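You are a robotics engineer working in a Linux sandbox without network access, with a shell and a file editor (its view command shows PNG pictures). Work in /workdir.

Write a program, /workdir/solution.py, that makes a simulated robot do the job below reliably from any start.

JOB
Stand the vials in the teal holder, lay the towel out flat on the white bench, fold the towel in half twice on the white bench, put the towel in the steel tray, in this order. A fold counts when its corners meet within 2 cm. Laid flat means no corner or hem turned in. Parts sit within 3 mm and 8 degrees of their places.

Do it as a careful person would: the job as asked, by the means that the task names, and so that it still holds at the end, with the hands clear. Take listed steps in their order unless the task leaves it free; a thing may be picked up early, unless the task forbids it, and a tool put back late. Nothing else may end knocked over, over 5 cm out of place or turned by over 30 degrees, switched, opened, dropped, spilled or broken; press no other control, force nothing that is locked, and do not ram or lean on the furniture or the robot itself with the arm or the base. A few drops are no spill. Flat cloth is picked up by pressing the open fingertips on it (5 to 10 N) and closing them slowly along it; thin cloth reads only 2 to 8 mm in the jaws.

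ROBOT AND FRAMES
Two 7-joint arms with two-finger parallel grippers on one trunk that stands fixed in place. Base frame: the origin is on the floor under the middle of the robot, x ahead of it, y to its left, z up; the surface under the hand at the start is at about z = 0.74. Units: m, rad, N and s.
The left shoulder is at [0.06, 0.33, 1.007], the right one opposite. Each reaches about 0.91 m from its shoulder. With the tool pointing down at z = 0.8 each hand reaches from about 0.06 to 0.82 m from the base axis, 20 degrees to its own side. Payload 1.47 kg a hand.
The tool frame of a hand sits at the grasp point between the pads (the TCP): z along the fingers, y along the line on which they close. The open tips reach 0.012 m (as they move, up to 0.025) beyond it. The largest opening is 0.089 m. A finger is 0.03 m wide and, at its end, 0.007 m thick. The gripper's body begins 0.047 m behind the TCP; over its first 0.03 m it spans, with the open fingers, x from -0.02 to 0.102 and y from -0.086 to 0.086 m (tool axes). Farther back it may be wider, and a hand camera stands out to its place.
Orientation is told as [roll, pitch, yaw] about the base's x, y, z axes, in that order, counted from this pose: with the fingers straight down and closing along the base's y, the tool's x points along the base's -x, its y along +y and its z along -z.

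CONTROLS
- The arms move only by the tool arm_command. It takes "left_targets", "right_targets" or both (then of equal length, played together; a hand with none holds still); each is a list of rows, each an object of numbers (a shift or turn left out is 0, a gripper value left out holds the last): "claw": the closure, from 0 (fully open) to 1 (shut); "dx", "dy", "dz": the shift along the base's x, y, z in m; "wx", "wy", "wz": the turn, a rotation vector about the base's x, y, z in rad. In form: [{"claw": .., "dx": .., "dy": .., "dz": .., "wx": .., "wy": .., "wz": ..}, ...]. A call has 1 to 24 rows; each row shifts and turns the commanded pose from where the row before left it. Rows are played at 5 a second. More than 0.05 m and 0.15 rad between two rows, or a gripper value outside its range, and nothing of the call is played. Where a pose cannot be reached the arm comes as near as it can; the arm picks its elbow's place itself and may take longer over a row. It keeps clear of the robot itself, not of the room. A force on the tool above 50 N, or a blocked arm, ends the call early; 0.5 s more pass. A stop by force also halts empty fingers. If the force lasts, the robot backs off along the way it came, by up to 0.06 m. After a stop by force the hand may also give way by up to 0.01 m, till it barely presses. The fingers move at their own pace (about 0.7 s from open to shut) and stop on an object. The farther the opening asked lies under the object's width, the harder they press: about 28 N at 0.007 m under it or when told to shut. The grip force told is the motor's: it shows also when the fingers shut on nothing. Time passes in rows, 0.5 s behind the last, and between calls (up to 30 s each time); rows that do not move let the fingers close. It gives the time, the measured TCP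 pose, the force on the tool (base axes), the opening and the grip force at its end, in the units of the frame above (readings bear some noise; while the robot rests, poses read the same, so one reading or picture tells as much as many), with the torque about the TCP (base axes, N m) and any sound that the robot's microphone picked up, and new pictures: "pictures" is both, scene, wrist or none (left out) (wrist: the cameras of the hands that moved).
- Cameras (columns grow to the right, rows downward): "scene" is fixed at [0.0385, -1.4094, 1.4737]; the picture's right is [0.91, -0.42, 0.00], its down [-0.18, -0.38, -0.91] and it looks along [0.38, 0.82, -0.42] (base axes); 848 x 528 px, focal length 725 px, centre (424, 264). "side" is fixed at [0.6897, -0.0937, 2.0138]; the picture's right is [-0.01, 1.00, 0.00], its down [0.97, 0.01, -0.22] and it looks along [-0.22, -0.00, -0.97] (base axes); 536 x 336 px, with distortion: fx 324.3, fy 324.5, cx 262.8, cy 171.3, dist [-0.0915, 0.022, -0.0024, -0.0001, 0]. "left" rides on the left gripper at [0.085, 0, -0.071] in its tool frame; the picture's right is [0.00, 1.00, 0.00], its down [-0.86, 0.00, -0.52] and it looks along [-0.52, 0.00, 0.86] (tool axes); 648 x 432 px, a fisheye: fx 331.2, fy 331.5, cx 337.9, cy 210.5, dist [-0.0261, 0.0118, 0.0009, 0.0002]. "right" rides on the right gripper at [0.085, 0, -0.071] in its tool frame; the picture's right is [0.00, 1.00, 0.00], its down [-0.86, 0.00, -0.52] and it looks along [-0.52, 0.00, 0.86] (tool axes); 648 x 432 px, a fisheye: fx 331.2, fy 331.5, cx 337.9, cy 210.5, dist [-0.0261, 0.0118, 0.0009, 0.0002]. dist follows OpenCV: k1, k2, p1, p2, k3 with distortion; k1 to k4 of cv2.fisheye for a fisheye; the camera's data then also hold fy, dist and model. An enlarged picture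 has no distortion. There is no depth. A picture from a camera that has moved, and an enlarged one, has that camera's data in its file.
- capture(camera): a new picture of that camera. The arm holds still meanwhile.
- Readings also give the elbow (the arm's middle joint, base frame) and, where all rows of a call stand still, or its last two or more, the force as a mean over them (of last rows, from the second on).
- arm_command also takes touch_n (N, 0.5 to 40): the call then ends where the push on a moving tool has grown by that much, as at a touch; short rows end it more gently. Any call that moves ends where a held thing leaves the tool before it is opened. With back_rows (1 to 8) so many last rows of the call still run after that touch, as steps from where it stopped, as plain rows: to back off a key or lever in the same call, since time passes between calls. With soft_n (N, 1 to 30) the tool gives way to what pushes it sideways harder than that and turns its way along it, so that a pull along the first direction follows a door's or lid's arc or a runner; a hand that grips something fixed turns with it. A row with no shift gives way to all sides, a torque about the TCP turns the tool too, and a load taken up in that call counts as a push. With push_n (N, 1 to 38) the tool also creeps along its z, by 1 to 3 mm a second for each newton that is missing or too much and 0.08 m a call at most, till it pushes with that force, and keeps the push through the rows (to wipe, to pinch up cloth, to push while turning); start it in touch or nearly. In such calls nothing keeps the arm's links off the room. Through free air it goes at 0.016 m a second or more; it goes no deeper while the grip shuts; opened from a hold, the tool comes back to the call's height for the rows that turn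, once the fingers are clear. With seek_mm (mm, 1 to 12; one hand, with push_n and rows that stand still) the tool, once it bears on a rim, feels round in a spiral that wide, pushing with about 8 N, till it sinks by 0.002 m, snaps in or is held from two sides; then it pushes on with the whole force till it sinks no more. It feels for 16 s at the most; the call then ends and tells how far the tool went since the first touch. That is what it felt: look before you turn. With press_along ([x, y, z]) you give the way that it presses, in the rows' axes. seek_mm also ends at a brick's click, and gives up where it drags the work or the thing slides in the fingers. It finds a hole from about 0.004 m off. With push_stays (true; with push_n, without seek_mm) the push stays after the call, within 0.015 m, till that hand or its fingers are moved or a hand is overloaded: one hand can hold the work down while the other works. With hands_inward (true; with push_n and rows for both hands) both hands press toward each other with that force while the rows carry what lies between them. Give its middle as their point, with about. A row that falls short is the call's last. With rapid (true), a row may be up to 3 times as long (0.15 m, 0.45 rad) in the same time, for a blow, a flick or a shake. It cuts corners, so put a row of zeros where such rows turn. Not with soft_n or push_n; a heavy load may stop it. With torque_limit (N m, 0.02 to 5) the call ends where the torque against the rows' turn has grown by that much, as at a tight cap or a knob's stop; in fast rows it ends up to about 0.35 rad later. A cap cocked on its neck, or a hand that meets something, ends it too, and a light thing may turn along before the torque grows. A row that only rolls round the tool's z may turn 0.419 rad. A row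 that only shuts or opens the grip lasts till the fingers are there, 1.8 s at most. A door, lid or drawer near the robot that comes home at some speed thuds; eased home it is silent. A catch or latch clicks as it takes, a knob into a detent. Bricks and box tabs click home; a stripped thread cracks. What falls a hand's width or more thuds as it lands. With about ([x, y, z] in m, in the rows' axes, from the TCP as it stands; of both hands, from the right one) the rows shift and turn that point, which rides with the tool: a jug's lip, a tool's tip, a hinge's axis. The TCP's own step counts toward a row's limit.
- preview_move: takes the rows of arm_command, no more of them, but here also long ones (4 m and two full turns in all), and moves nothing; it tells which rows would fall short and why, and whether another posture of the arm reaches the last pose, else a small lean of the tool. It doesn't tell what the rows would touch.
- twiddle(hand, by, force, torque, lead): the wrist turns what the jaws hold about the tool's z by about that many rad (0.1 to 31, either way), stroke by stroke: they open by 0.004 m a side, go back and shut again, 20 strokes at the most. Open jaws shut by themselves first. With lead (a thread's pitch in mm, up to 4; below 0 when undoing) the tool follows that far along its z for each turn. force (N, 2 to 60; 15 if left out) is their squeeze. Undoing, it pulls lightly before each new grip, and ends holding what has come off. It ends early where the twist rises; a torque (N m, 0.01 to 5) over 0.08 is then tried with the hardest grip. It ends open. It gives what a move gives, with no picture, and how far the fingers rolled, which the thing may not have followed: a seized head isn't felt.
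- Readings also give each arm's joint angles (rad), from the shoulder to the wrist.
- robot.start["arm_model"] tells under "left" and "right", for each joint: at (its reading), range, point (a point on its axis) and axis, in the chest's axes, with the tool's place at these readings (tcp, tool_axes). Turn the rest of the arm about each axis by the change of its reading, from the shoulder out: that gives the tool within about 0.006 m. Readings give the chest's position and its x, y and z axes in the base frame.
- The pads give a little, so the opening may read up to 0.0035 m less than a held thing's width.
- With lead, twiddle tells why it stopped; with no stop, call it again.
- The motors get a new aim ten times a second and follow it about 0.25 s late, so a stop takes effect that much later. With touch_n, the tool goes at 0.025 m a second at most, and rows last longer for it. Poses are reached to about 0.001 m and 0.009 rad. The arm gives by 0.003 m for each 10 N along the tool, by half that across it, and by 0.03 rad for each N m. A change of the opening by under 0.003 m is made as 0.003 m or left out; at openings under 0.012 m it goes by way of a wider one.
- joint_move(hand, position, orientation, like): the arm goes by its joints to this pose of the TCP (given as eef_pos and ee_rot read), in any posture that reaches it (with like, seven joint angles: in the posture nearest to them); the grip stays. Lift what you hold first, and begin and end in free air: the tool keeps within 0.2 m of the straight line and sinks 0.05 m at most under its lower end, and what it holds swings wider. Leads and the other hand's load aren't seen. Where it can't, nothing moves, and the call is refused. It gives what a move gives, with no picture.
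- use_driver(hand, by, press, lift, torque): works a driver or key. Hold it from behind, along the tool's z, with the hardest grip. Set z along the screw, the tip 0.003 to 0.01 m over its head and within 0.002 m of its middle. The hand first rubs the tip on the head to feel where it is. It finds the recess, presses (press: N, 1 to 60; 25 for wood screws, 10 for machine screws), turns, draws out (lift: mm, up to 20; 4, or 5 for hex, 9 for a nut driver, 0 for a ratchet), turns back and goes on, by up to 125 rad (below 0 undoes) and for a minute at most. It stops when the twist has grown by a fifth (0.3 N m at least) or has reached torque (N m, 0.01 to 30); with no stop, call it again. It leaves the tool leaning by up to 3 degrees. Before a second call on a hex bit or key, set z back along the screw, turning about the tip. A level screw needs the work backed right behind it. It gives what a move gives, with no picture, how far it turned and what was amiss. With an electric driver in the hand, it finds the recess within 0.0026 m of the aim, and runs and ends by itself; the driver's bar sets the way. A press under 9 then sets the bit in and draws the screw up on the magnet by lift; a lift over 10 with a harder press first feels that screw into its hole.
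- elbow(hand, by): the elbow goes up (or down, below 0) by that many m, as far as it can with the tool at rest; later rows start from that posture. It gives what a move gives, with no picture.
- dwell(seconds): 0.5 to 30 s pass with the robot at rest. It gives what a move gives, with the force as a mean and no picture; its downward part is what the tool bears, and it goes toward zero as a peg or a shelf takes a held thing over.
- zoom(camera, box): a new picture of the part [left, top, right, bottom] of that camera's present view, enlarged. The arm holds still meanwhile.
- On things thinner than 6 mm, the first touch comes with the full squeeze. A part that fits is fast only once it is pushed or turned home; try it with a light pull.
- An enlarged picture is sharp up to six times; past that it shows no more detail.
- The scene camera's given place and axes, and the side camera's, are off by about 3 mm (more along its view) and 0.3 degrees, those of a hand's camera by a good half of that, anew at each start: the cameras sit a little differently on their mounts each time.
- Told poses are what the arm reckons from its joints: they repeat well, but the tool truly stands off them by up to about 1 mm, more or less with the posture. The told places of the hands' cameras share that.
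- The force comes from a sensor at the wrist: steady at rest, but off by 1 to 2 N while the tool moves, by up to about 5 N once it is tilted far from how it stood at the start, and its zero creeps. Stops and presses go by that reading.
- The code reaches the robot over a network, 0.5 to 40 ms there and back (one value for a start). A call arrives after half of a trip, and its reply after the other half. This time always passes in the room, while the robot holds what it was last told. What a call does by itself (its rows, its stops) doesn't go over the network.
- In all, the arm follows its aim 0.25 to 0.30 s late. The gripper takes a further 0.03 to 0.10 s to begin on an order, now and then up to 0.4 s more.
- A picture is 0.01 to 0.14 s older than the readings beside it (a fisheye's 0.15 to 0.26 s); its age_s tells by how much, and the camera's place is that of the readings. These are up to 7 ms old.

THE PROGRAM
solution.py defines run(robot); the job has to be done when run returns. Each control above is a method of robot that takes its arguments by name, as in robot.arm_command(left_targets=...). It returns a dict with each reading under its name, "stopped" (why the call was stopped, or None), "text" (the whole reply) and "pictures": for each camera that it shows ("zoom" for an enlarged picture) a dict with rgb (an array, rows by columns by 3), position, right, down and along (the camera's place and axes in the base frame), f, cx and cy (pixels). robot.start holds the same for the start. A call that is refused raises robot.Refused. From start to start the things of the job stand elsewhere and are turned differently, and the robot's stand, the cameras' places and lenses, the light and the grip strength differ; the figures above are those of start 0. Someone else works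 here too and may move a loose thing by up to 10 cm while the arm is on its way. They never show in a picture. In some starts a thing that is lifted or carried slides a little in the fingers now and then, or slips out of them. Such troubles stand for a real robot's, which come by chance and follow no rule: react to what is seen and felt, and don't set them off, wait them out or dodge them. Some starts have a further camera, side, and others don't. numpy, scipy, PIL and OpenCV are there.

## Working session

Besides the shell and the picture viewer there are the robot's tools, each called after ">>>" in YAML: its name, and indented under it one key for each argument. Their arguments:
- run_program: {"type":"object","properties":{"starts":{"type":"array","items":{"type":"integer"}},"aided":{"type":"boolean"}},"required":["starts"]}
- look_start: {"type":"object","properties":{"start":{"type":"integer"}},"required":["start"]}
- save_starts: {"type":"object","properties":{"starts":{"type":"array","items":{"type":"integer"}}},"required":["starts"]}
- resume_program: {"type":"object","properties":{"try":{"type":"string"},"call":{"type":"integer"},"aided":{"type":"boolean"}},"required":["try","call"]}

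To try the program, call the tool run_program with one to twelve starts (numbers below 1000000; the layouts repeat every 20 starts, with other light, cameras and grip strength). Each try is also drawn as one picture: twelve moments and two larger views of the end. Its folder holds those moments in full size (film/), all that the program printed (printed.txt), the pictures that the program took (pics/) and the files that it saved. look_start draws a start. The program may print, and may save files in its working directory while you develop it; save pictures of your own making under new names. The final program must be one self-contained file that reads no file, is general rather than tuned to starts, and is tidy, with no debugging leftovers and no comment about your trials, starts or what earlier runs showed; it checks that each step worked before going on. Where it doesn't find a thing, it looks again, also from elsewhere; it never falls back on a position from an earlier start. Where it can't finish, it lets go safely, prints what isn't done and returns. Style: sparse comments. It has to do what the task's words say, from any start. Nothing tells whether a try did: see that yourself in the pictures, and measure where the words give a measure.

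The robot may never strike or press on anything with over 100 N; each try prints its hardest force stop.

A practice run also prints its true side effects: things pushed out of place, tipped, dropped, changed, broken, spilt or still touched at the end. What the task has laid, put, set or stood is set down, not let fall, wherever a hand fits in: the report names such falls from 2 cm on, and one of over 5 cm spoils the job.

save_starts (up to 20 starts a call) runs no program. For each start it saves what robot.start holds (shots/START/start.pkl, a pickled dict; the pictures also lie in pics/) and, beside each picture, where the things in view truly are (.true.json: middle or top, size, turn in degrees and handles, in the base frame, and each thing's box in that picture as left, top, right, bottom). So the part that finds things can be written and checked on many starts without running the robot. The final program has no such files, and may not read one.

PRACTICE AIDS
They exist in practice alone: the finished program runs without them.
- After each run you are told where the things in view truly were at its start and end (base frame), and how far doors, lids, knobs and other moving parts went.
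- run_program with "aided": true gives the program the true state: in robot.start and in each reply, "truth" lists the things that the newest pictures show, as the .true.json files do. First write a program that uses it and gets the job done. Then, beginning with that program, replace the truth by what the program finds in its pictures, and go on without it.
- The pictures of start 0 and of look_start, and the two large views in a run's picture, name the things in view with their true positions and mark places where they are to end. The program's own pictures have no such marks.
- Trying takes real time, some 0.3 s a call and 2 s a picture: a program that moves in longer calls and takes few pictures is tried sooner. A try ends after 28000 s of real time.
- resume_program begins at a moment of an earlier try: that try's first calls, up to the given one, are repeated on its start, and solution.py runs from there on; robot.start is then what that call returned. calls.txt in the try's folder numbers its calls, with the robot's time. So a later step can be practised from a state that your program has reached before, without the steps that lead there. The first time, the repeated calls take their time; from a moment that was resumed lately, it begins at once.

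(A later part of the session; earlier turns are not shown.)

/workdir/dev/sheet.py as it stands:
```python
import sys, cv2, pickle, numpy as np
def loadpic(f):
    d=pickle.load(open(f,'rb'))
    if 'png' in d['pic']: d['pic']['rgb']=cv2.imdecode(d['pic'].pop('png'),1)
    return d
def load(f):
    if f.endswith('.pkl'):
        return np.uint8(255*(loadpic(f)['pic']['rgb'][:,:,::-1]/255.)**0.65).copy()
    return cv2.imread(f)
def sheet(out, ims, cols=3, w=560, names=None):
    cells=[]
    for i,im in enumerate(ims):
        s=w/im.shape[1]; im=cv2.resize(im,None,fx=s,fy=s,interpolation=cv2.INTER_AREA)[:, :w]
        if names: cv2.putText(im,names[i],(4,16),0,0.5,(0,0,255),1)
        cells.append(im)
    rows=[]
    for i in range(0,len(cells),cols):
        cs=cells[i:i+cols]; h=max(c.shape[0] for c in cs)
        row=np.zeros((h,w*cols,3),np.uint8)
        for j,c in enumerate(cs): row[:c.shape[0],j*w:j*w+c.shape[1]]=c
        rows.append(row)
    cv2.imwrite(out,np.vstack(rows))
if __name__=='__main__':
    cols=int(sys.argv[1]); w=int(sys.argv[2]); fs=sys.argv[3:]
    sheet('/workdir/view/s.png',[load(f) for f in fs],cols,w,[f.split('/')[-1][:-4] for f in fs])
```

```bash
cd /workdir && cat src/f_towel.py
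```

```text
# width: the jaws' opening; bite: from the edge that they close across to the inner finger; tilt: lowers the outer
# finger to the bench; inset: from the outline to the middle of the fingers; least: the thinnest good hold
Pinch = namedtuple("Pinch", "width bite tilt inset press least")
TIP = Pinch(0.04, 0.0, 0.0, 0.016, 6.5, 0.0009)
TUFT = Pinch(0.038, 0.0, 0.0, 0.05, 6.5, 0.0009)
HEM = Pinch(0.036, 0.032, 0.02, 0.016, 8.0, 0.0009)
RIDGE = Pinch(0.04, 0.0, 0.0, 0.013, 8.0, 0.0009)
DOUBLE_RIDGE = Pinch(0.046, 0.0, 0.0, 0.016, 10.0, 0.0009)
CREASE = Pinch(0.034, 0.021, 0.14, 0.016, 7.0, 0.003)
EASE = 0.005
Grip = namedtuple("Grip", "point out outer pinch")
Grip.__doc__ = "The jaws close along out, near a point of the outline that faces outer."


def between_fingers(grip):
    pinch = grip.pinch
    return grip.point - pinch.inset * grip.outer + (pinch.width / 2 - pinch.bite if pinch.bite else 0) * grip.out


def deeper(grip):
    return grip._replace(point=grip.point - 0.005 * (grip.outer + bool(grip.pinch.bite) * grip.out))


def line_grips(ends, out, pinch):
    """Grips for the two ends of a line, given by hand."""
    axis = unit(ends["left"] - ends["right"])
    out = across(axis) * np.sign(across(axis) @ out)
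    return {hand: Grip(ends[hand], out, SIDE[hand] * axis, pinch) for hand in HANDS}


def corner_grip(corner, pinch):
    return Grip(corner.p, across(corner.out), corner.out, pinch)


def by_hand(pair, key=lambda p: p[1]):
    return dict(zip(HANDS, sorted(pair, key=key, reverse=True)))


class Hold:
    """Poses for two hands that hold the towel between them and turn it till they stand on an axis."""

    def __init__(self, arms, axis):
        left, right = (arms.tips(hand)[:2] for hand in HANDS)
        self.middle, self.apart, self.heading = (left + right) / 2, norm(left - right), heading(left - right)
        self.turn = wrap(heading(axis) - self.heading)
        self.yaws = {hand: arms.aim[hand].yaw for hand in HANDS}

    def poses(self, xy, z, share=1.0, lean=UPRIGHT):
        poses = {}
        for hand in HANDS:
            point = at(xy + SIDE[hand] * self.apart / 2 * along(self.heading + share * self.turn), z)
            yaw = within_wrist(hand, point, self.yaws[hand] + share * self.turn)
            poses[hand] = tips_at(point, yaw, lean_to_reach(hand, point, lean))
        return poses

    def trailing(self, tail, way, z, lean):
        """Lays half a towel's length down along a way so that it ends at tail; every layer is dragged all the while."""
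        knots = ((-0.035, HANGING + 0.012), (-0.028, HANGING), (0.015, HANGING - 0.012), (0.07, HANGING - 0.042),
                 (0.13, 0.06), (HANGING - 0.012, 0.016), (HANGING, 0.009))
        return [self.poses(tail + shift * way, z + height, lean=-lean * way * (1 - height / knots[0][1]))
                for shift, height in knots]


class Fingers:
    """Pinches cloth up and lets it go."""

    def __init__(self, arms):
        self.arms = arms

    def holding(self):
        return [hand for hand in HANDS if TIP.least < self.arms.width(hand) < 0.0125]

    def choose_yaws(self, grips, axis):
        """Yaws that keep the cameras out of the other hand's way and the wrists in range, also once on the axis."""
        points = np.array([grip.point for grip in grips.values()])
        turn = wrap(heading(axis) - heading(points[0] - points[1])) if len(points) == 2 else 0.0

        def cost(yaws):
            total, bodies = 0.0, []
            for (hand, grip), yaw in zip(grips.items(), yaws):
                later = points.mean(0) + turned(grip.point - points.mean(0), turn)
                total += abs(yaw - self.arms.aim[hand].yaw) + 20 * (abs(wrist_turn(hand, grip.point, yaw) - np.pi) > 2.8)
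                total += 10 * (abs(wrist_turn(hand, later, yaw + turn) - np.pi) > 2.6)
                bodies.append(between_fingers(grip) - np.linspace(0, 0.06, 4)[:, None] * along(yaw))
            if len(bodies) == 2:
                total += 1000 * max(0.0, 0.115 - np.linalg.norm(bodies[0][:, None] - bodies[1], axis=2).min())
            return total

        options = [[yaw_for(hand, grip.point, s * grip.outer) for s in (1, -1)] for hand, grip in grips.items()]
        return dict(zip(grips, min(itertools.product(*options), key=cost)))

    @staticmethod
    def over(hand, grip, yaw, height):
        point = between_fingers(grip)
        outward = grip.outer * np.sign(grip.outer @ along(azimuth(hand, point)))
        for angle in np.arange(0.0, 0.4, 0.02):
            lean = angle * outward - grip.pinch.tilt * grip.out
            if stretch(hand, tips_at(at(point, BENCH_Z), yaw, lean)) < STRETCH_LIMIT:
                break
        return tips_over(point, height, yaw, lean, grip.pinch.width)

    def refined(self, hand, grip):
        view = self.arms.look(hand)
        if grip.pinch in (TIP, TUFT):
            point = find_tip(view, grip.point, grip.outer)
        elif grip.pinch.bite:
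            point = find_corner(view, grip.point, grip.out, grip.outer)
        else:
            point = find_middle(view, grip.point, grip.outer)
        print('take', hand, grip.point, point, round(self.arms.aim[hand].yaw, 2), self.arms.aim[hand].lean)
        return None if point is None else grip._replace(point=point)

    def close(self, grips):
        """Presses the open fingertips on the cloth and closes them slowly along it."""
        arms = self.arms
        for _ in range(4):
            excess = {hand: arms.force(hand)[2] - grip.pinch.press for hand, grip in grips.items()}
            if max(map(abs, excess.values())) < 1.5:
                break
            arms.go({hand: arms.shifted(hand, excess[hand] * 0.0005 * UP) for hand in grips})
        for share in (0.62, 0.32, 0.0, 0.0):
            if arms.go({hand: arms.shifted(hand, width=share * grip.pinch.width) for hand, grip in grips.items()}) and not share:
                break
            # pressed on any farther, a ridge of two layers twists and falls over
            eased = [hand for hand, grip in grips.items() if grip.pinch is DOUBLE_RIDGE and share > 0.5]
            if eased:
                arms.go({hand: arms.aim[hand]._replace(p=self.floor(hand) + EASE * UP) for hand in eased})
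                peek(self, 'eased')

    def floor(self, hand):
        """Where the hand would be with its fingertips on the bench."""
        return at(self.arms.aim[hand].p, BENCH_Z + (self.arms.position(hand) - self.arms.tips(hand))[2])

    def lift(self, hands, height):
        self.arms.sync(hands)
        self.arms.go({hand: self.arms.aim[hand]._replace(p=self.floor(hand) + height * UP) for hand in hands}, step=0.01)

    def take(self, grips, axis=LEFTWARD):
        """Pinches the towel after a close look and lifts it a little; a hand with a poor hold tries again."""
        arms, hands = self.arms, list(grips)
        yaws = self.choose_yaws(grips, axis)

        def descend(*heights):
            return arms.go({hand: [self.over(hand, grip, yaws[hand], h) for h in heights] for hand, grip in grips.items()})

        arms.roll(yaws)
        if not descend(0.14, 0.085, 0.085):
            return False
        grips = {hand: self.refined(hand, grip) for hand, grip in grips.items()}
        arms.sync(hands)
        if not all(grips.values()) or not descend(0.05, 0.02, 0.009, 0.004, -0.0007):
            return False
        for last in (False, False, True):
            self.close(grips)
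            self.lift(hands, 0.035)
            peek(self, 'lifted'); print('widths', [arms.width(h) for h in hands])
            grips = {hand: deeper(grip) for hand, grip in grips.items() if arms.width(hand) < grip.pinch.least}
            if self.holding() == hands and (last or not grips):
                return True
            self.lift(hands, 0.008)
            if last or not grips or not descend(0.008, 0.008, 0.004, -0.0007):
                break
        self.let_go(hands, 0.03)
        return False

    def draw_taut(self, hold, xy, z, apart):
        hold.apart = max(hold.apart, apart)
        self.arms.go(hold.poses(xy, z), step=0.003, touch_n=2.5)
        hold.apart = norm(self.arms.tips("left") - self.arms.tips("right")) - 0.001
        print('apart', hold.apart, self.arms.force('left'), self.arms.force('right'), self.arms.width('left'), self.arms.width('right'))
        peek(self, 'hang')
        return len(self.holding()) == 2

    def carry(self, steps, step):
        """Plays poses for both hands; tells whether both still hold the towel at the last of them."""
        for _ in range(3):
            if self.arms.go({hand: [poses[hand] for poses in steps] for hand in HANDS}, step) or len(self.holding()) < 2:
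                break
            offsets = [norm(poses["left"].p - self.arms.position("left")) for poses in steps]
            steps = steps[min(np.argmin(offsets) + 1, len(steps) - 1):]
        return len(self.holding()) == 2 and all(norm(steps[-1][hand].p - self.arms.position(hand)) < 0.015 for hand in HANDS)

    def let_go(self, hands, width):
        arms = self.arms
        peek(self, 'release')
        arms.go({hand: [arms.shifted(hand, width=width)] + [arms.shifted(hand, z * UP) for z in (0.0, 0.008, 0.02, 0.11)]
                 for hand in hands})


class Towel:
    """Spreads the towel, folds it twice and lays it in the tray; begins anew if a step spoils it."""

    def __init__(self, arms, bench):
        self.arms, self.bench, self.fingers = arms, bench, Fingers(arms)
        self.clutter = find_clutter(bench.views)
        self.cloth = find_towel(bench.views)
        self.shunned = []
        self.held_hem = AHEAD
        self.steps_done = 0

    def run(self):
        self.look()
        for attempt in range(4):
            if attempt:
                self.steps_done = 0
                self.shake_out()
            for step in (self.spread, self.fold_once, self.fold_again, self.stow):
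                print('==', step.__name__)
                if not step() or (not attempt and VARIANT == self.steps_done):
                    break
                self.steps_done += 1
            else:
                return
            if ONCE: break
        raise Failed("the towel did not come to lie as it should")

    def look(self, near=None, z=CLOTH_Z):
        if near is None:
            near = self.cloth.box.centre if self.cloth else np.array([0.5, 0.0])
        for shift in (0.0, 0.0, 0.25, -0.25):
            poses = {}
            for hand in HANDS:
                side = SIDE[hand] * LEFTWARD
                offset = np.array([max(near[0], 0.36), np.clip(near[1] + shift, -0.3, 0.3)]) + 0.15 * side - shoulder(hand)[:2]
                p = at(shoulder(hand)[:2] + min(norm(offset), 0.56) * unit(offset), LOOK_Z)
                poses[hand] = Pose(p, yaw_for(hand, p, side), UPRIGHT, 0.016)
            self.arms.park(poses)
            views = [self.arms.look(hand) for hand in HANDS]
            self.bench.note_holder(views)
            self.cloth = c = find_towel(views, z)
            if c: print('cloth share %.3f whole %d ragged %.3f' % (c.share, c.whole, c.ragged), 'sides', c.sides.round(3), 'missing', c.missing.round(3), 'quad', c.quad.round(3).tolist())
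            note(self)
            if self.cloth and self.cloth.whole:
                return
            if self.cloth:
                near = self.cloth.box.centre
        if not self.cloth:
            raise Failed("the towel is nowhere to be seen")

    def clearance(self):
        """For each point of the plan, half the side of the largest free square round it."""
        blocked = self.clutter.copy()
        for box in filter(None, (self.bench.tray, self.bench.holder, self.bench.rack)):
            blocked |= box.gap(PLAN) < 0
        return cv2.distanceTransform(np.uint8(~blocked), cv2.DIST_C, 3) * CELL

    def free_spot(self):
        score = 4 * np.minimum(self.clearance() - TOWEL / 2, 0.045) - np.linalg.norm(PLAN - [0.5, 0.0], axis=2)
        return PLAN.reshape(-1, 2)[score.argmax()]

    def gap(self, xy):
        """How far a point is from the rims of the tray, the holder and the rack."""
        return min(abs(box.gap(xy)) for box in filter(None, (self.bench.tray, self.bench.holder, self.bench.rack)))

    def free_corners(self):
        """The outline's corners that fingers can get down to."""
        return [c for c in self.cloth.corners() if self.gap(c.p - 0.02 * c.out) > 0.03]

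    def spread(self):
        vain = 0
        for _ in range(CYCLES):
            share, corners = self.cloth.share, self.choose_corners()
            if corners and vain < 2:
                self.hang_and_lay(corners)
                vain = vain + 1 if self.cloth.share < min(share + 0.1, 0.8) else 0
            else:
                self.shake_out()
                vain = 0
            if self.lies_flat(0.945, 0.0105) or share > 0.9 and self.lies_flat(0.93, 0.014):
                return True
        return False

    def lies_flat(self, share, missing):
        return self.cloth.misfit(TOWEL, TOWEL) < 0.025 and self.cloth.missing.max() < missing and self.cloth.share > share

    def is_hem(self, a, b):
        v = Box(a.p, unit(b.p - a.p), None).local(self.cloth.outline)[:, 1]
        return 0.7 < norm(a.p - b.p) / TOWEL < 1.05 and min(v.max(), -v.min()) < 0.025

    def choose_corners(self):
        """Two points of the outline that are likely to be corners of the towel, best the ends of one hem."""
        def merit(pair):
            a, b = pair.values()
            blunt = sum(max(0.0, c.angle - 1.7) for c in (a, b))
            shunned = sum(nearest(self.shunned, c.p, 0.05) is not None for c in (a, b))
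            far = sum(max(0.0, norm(c.p - shoulder(hand)[:2]) - 0.71) for hand, c in pair.items())
            slant, abreast = unit(a.p - b.p)
            return (self.is_hem(a, b) * (1.6 + 0.6 * slant) + 6 * min(norm(a.p - b.p), 0.34) + abreast
                    - 2 * blunt - 0.3 * shunned - 15 * far)

        print('corners', [(c.p.round(3).tolist(), round(c.angle, 2)) for c in self.cloth.corners()])
        pairs = [by_hand(pair, lambda c: c.p[1]) for pair in itertools.combinations(self.free_corners(), 2)
                 if norm(pair[0].p - pair[1].p) > 0.2]
        return max(pairs, key=merit, default=None)

    def hang_and_lay(self, corners):
        """Hangs the towel between the hands, draws it taut and trails it out on the bench."""
        arms, fingers, spot = self.arms, self.fingers, self.free_spot()
        ends, hem = {hand: c.p for hand, c in corners.items()}, self.is_hem(*corners.values())
        print('spot', spot, 'pair', ends, hem); print('NOTE', 'hem' if hem else 'diag')
        inward = self.cloth.outline.mean(0) - ends["left"]
        grips = {hand: grip if hem and 1.2 < corners[hand].angle < 2.05 else corner_grip(corners[hand], TIP)
                 for hand, grip in line_grips(ends, -inward, HEM).items()}
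        self.shunned = list(ends.values())
        if not fingers.take(grips):
            return self.look()
        hold = Hold(arms, LEFTWARD)
        way = AHEAD * np.sign(inward @ across(ends["left"] - ends["right"])) if hem else AHEAD
        top, start = BENCH_Z + TOWEL + 0.005, spot - (TOWEL / 2 + 0.03) * way
        up = [hold.poses(hold.middle, BENCH_Z + 0.06, 0.0), hold.poses((hold.middle + spot) / 2, BENCH_Z + 0.24, 0.5),
              hold.poses(spot - 0.05 * AHEAD, top)]
        if fingers.carry(up, 0.035) and fingers.draw_taut(hold, spot - 0.05 * AHEAD, top, TOWEL - 0.022 if hem else 0.43):
            end = spot + (TOWEL / 2 - 0.02) * way if hold.apart < TOWEL else self.room_for(spot + 0.13 * way, hold.apart)
            knots = ((0.0, top - BENCH_Z), (0.4, 0.2), (0.8, 0.05), (0.93, 0.018), (1.0, 0.006))
            if fingers.carry([hold.poses(start + t * (end - start), BENCH_Z + height) for t, height in knots], 0.03):
                self.shunned = [arms.tips(hand)[:2] for hand in HANDS]
                self.held_hem = way
                fingers.let_go(HANDS, 0.045)
        self.put_down()
        self.look(spot)

    def room_for(self, middle, apart):
        """Shifts a place for both hands sideways till each has room."""
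        room = self.clearance()
        shifts = np.linspace(-0.1, 0.1, 21)[:, None] * LEFTWARD
        gaps = np.minimum(*(on_plan(room, middle + shifts + s * apart / 2 * LEFTWARD) for s in (1, -1)))
        return middle + shifts[np.argmax(np.minimum(gaps, 0.08) - 0.1 * abs(shifts[:, 1]))]

    def shake_out(self):
        """Lifts the towel by a tuft of its top layer, so that it falls open and shows other corners."""
        def cost(choice):
            hand, corner = choice
            return abs(corner.angle - np.pi / 2) + 3 * abs(norm(corner.p - shoulder(hand)[:2]) - 0.58)

        print('NOTE shake')
        choices = [(min(HANDS, key=lambda hand: norm(c.p - shoulder(hand)[:2])), c) for c in self.free_corners()]
        if not choices:
            raise Failed("the towel offers no hold")
        hand, corner = min(choices, key=cost)
        self.bench.stand_aside(OTHER[hand])
        self.fingers.take({hand: corner_grip(corner, TUFT)})
        self.put_down()
        self.look()

    def put_down(self):
        """If a hand still holds the towel, trails it across the free spot and lets go."""
        arms, spot = self.arms, self.free_spot()
        if not self.fingers.holding():
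            return
        hand = self.fingers.holding()[-1]
        arms.go({OTHER[hand]: arms.shifted(OTHER[hand], width=0.04)})
        self.bench.stand_aside(OTHER[hand])
        way, first = unit([1.0, SIDE[hand]]), arms.tips(hand)
        points = [at(first + 0.3 * (at(spot, 0) - first), BENCH_Z + 0.4)]
        points += [at(spot + shift * way, BENCH_Z + height) for shift, height in ((-0.05, 0.52), (-0.2, 0.48), (0.16, 0.06), (0.21, 0.012))]
        for point in points:
            arms.go({hand: tips_at(point, within_wrist(hand, point, arms.aim[hand].yaw), lean_to_reach(hand, point))}, 0.035)
        self.cloth, self.shunned = None, [arms.tips(hand)[:2]]
        self.fingers.let_go([hand], 0.045)

    def pinch_up(self, size, grips, axis=LEFTWARD):
        """Takes the towel by these grips while it is a rectangle of about that size."""
        for _ in range(4):
            if self.cloth.misfit(*size) > 0.035:
                break
            if self.fingers.take(grips(), axis):
                return True
            self.look()
        return False

    def fold(self, size, pinch, spot, axis, way, wrinkled):
        """Lifts the towel by its middle line, so that the halves hang together, turns that line to an axis and lays it down."""
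        def middle(a, b):
            return (a + b) / 2 + 0.45 * max(0.0, TOWEL - norm(a - b)) * wrinkled

        def grips():
            return line_grips({hand: middle(*self.cloth.edge(SIDE[hand] * LEFTWARD)) for hand in HANDS}, AHEAD, pinch)

        if not self.pinch_up(size, grips, axis):
            return False
        hold, top = Hold(self.arms, axis), BENCH_Z + HANGING + 0.03
        up = [hold.poses(hold.middle + t * (spot - hold.middle), top, t) for t in np.linspace(0, 1, 7)]
        if self.fingers.carry(up, 0.02) and self.fingers.draw_taut(hold, spot, top, size[1] - 2 * pinch.inset):
            if self.fingers.carry(hold.trailing(spot - TOWEL / 4 * way, way, BENCH_Z, 0.45), 0.015):
                self.fingers.let_go(HANDS, 0.018)
        self.put_down()
        self.look(spot)
        peek(self, 'lying')
        return self.cloth.misfit(size[0] / 2, size[1]) < FOLD_SLACK

    def fold_once(self):
        """A hem that was held keeps a curl and would tuck under if it led, so it is made to trail."""
        spot = self.free_spot()
        side = 1.0 if spot[1] > -0.02 else -1.0
        way = side * across(self.held_hem)
        spot = spot + np.clip(0.02 * side + 0.025 * way[1] - spot[1], -0.07, 0.07) * LEFTWARD
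        return self.fold((TOWEL, TOWEL), RIDGE, spot, side * AHEAD, way, self.held_hem)

    def fold_again(self):
        return self.fold((TOWEL, TOWEL / 2), DOUBLE_RIDGE, self.free_spot(), LEFTWARD, -AHEAD, np.zeros(2))

    def stow(self):
        """Carries the towel by the ends of its last crease and trails it into the tray."""
        arms, bench, fingers = self.arms, self.bench, self.fingers
        size, top = (TOWEL / 2, TOWEL / 2), TRAY_RIM_Z + HANGING + 0.035
        if not self.pinch_up(size, lambda: line_grips(by_hand(self.cloth.edge(-AHEAD)), -AHEAD, CREASE)):
            return False
        hold = Hold(arms, LEFTWARD)
        steps = [hold.poses(hold.middle + 0.02 * AHEAD, BENCH_Z + 0.09, 0.0), hold.poses(hold.middle + 0.08 * AHEAD, top, 0.0)]
        for _ in range(3):
            tray = bench.tray
            ahead = along(wrap(heading(tray.axis), np.pi / 2))
            hold = Hold(arms, across(ahead))
            if not fingers.carry(steps + [hold.poses((hold.middle + tray.centre) / 2, top, 0.5), hold.poses(tray.centre, top)], 0.025):
                break
            peek(self, 'hang')
            print('tray seen', bench.note_holder([arms.look("right")]), tray.centre, bench.tray.centre)
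            steps = []
            if norm(bench.tray.centre - tray.centre) < 0.012:
                if fingers.carry(hold.trailing(tray.centre + (TOWEL / 4 - 0.008) * ahead, -ahead, TRAY_FLOOR_Z, 0.25), 0.015):
                    fingers.let_go(HANDS, 0.018)
                break
        self.put_down()
        self.look(bench.tray.centre, TRAY_FLOOR_Z + 0.004)
        peek(self, 'lying')
        return self.cloth.misfit(*size) < FOLD_SLACK and bench.tray.gap(self.cloth.quad).max() < 0
```

```bash
cd /workdir && cat dev/x7.py dev/dbg.py dev/build.sh dev/xp.sh dev/xv.sh
```

```text
def run(robot):
    r, a, b, t = setup(robot)
    t.look()
    t.fold((TOWEL, TOWEL), RIDGE, np.array([.48, .03]), LEFTWARD, AHEAD, t.held_hem)


import time as _time, json as _json
_L = []
def _log():
    if not _L: _L.append(open('log.txt', 'w', buffering=1))
    return _L[0]
say = print
def print(*a): say('  #', *a, file=_log())
class Spy:
    def __init__(s, robot):
        s._r = robot; s.start = robot.start; s.Refused = robot.Refused; s.n = 0; s.truth = robot.start.get('truth'); s.t0 = _time.time()
        if 'left_eef_pos' not in s.start:
            s.start = dict(s.start, **{k: v for k, v in robot.dwell(seconds=0.5).items() if k != 'pictures'}); s.n = 1
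        s.log = _log(); s.pic = 0; s.limit = 1e9
    def towel(s):
        for t in s.truth or []:
            if t['name'] == 'towel': return t
    def corners(s): return np.array(s.towel()['own_corners'])
    def __getattr__(s, name):
        f = getattr(s._r, name)
        def g(**kw):
            if _time.time() - s.t0 > s.limit: raise Failed('dev time limit')
            t = _time.time(); r = f(**kw); s.n += 1
            if r.get('truth'): s.truth = r['truth']
            line = '%d %s %.0fs' % (s.n, name, _time.time() - t)
            if 'clock' in r:
                line += ' t=%.1f' % r['clock']
                for h in HANDS:
                    if h + '_targets' in kw or name != 'arm_command':
                        line += ' %s n%d %s r%s F%s w%.4f g%.0f j7 %.2f' % (h[0].upper(), len(kw.get(h + '_targets', [])), r[h + '_eef_pos'], [round(v, 2) for v in r[h + '_ee_rot']], r[h + '_force'], r[h + '_grip_width'], r[h + '_grip_force'], r[h + '_joint angles'][6])
                line += ' ' + str({k: v for k, v in kw.items() if 'targets' not in k} or '')
                extra = [l for l in r['text'].split('\n') if not l.startswith(('left_', 'right_', 'chest', 'clock', 'left joints', 'right joints', 'stops so far'))]
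                if extra: line += ' !! ' + ' | '.join(extra)[:300]
            else:
                line += ' ' + str({k: v for k, v in kw.items() if 'targets' not in k})
                if name == 'preview_move': line += r['text'][:400]
            for c, p in (r.get('pictures') or {}).items():
                import pickle
                q = dict(p); q['png'] = cv2.imencode('.png', q.pop('rgb'))[1]
                pickle.dump(dict(pic=q, truth=r.get('truth')), open('p%03d_%s.pkl' % (s.n, c), 'wb'))
                tw = [t for t in r.get('truth') or [] if t['name'] == 'towel']
                if tw: line += ' %s open %s top %s' % (tw[0]['own_corners'], tw[0]['lies_open'], tw[0]['top_z'])
            s.log.write(line.replace(', ', ',') + '\n')
            return r
        return g

CYCLES = 4; ONCE = True; VARIANT = 9; FOLD_LEAN = 0.4; SWEEP = 0.0; PEEK = ()
def note(t):
    tw = t.arms.robot.towel()
    if tw:
        c = np.array(tw['own_corners']); d = [norm(c[i] - c[j]) for i in range(4) for j in range(i)]
        print('  TRUE n%d open %.2f top %.3f' % (t.arms.robot.n, tw['lies_open'], tw['top_z']), tw['own_corners'], 'd', (np.sort(d) * 1000).round().astype(int).tolist())
_scene = []
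def peek(t, what):
    if what not in PEEK: return
    a = t.arms
    if what in ('hang', 'lying'):
        if not _scene: _scene.append(View(a.robot.start['pictures']['scene']) if 'scene' in (a.robot.start.get('pictures') or {}) else a.look('scene'))
        v = _scene[0]; p = (a.tips('left') + a.tips('right')) / 2; p[2] = (p[2] + .74) / 2
        R = max(0.15, 0.6 * norm(a.tips('left') - a.tips('right')), p[2] - .7)
        if what == 'lying': p = at(t.cloth.box.centre, .75); R = t.cloth.box.half.max() * 1.25
        u = v.project(p); k = R * v.focal[0] / norm(p - v.origin)
        try: a.zoom('scene', [max(0, u[0] - 1.2 * k), max(0, u[1] - k), min(v.level.shape[1], u[0] + 1.2 * k), min(v.level.shape[0], u[1] + k)])
        except a.robot.Refused: pass
    if 'end' in PEEK:
        if not _scene: _scene.append(a.look('scene'))
        u = _scene[0].project(a.tips('right') - [0, 0, 0.005]); a.zoom('scene', [u[0] - 24, u[1] - 24, u[0] + 24, u[1] + 24])
        a.zoom('right', [338 - 60, 255 - 70, 338 + 60, 255 + 50])
    elif what not in ('hang', 'lying'):
        for h in HANDS: a.zoom(h, [338 - 150, 255 - 150, 338 + 150, 255 + 50])
    print('  peek', what, a.robot.n, [a.width(h) for h in HANDS]); note(t)

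def setup(robot, ox=0.0, oy=0.0):
    """For resumed tries: the known furniture by hand."""
    np.set_printoptions(precision=4, suppress=True, legacy='1.25')
    r = Spy(robot); a = Arms(r); b = Bench(a); o = np.array([ox, oy])
    b.holder = Box(o + [.284, -.415], along(np.pi / 2), HOLDER_HALF); b.tray = Box(o + [.427, -.415], along(0), np.full(2, TRAY_HALF)); b.rack = Box(o + [.261, .195], along(np.pi / 2), RACK_HALF)
    t = Towel.__new__(Towel); t.arms = a; t.bench = b; t.cloth = None; t.shunned = []; t.fingers = Fingers(a); t.steps_done = 0; t.held_hem = -AHEAD
    t.clutter = Box(o + [.543, -.105], along(0), np.array([.334, .489])).gap(PLAN) > 0
    return r, a, b, t
#!/bin/bash
# build.sh [main file]  -> solution.py with the logging wrapper
cd /workdir; cat src/[a-y]_*.py dev/dbg.py ${1:-dev/main.py} > solution.py; python3 dev/lint.py
#!/bin/bash
cd /workdir; echo "$1" > /tmp/q.py; cat ${X:-dev/x6.py} /tmp/p.py /tmp/q.py > /tmp/m.py; dev/build.sh /tmp/m.py | grep -v LOOKOUTS; true
#!/bin/bash
cd /workdir; d=$(ls -d runs/* | tail -1); sed 's/{.*}//; s/ r\[[^]]*\]//g; s/ j7 [-0-9.]*//g; s/arm_command [0-9]*s //; s/ n[0-9]* \[[-0-9.]*,[-0-9.]*,/ [/g; s/F\[[-0-9.]*,[-0-9.]*,/F[/g; s/0\.\([0-9][0-9][0-9]\?\)/.\1/g' $d/log.txt | grep -E "${1:-zoom|capture}" | cut -c1-150 | awk '{k=$0; sub(/^[0-9]+ [a-z]+ [0-9]+s/,"",k); if(k!=p) print; p=k}'; python3 dev/sheet.py 6 320 $(ls $d/p*zoom.pkl | head -18)
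```

>>> resume_program:
  try: "045_start320"
  call: 88
  aided: true

```text
start 320: the program ran to its end; ended at 188 s after 20 calls; force stops 0; side effects: none; picture: runs/049_start320/film.png
truly, at the start (base frame, m): spore vial middle [0.261, 0.24, 0.774], turned -90.0 degrees; spore vial middle [0.261, 0.195, 0.774], turned -90.0 degrees; spore vial middle [0.261, 0.15, 0.774], turned -90.0 degrees; towel middle [0.473, 0.19, 0.761], its own corners [[0.473, 0.168, 0.741], [0.423, 0.067, 0.75], [0.546, 0.221, 0.741], [0.496, 0.336, 0.741]], 24% lying open; white bench top [0.543, -0.105, 0.74], turned -90.0 degrees; tray top [0.427, -0.415, 0.744], turned -90.0 degrees; steel tray middle [0.409, -0.415, 0.76], turned -90.0 degrees
truly, at the end (base frame, m): spore vial middle [0.283, -0.37, 0.774], turned -79.0 degrees; spore vial middle [0.284, -0.416, 0.774], turned -90.0 degrees; spore vial middle [0.284, -0.46, 0.774], turned -91.0 degrees; towel middle [0.475, 0.032, 0.742], its own corners [[0.39, -0.147, 0.744], [0.393, -0.146, 0.744], [0.392, 0.209, 0.741], [0.39, 0.211, 0.742]], 51% lying open; white bench top [0.543, -0.105, 0.74], turned -90.0 degrees; tray top [0.427, -0.415, 0.744], turned -90.0 degrees
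```

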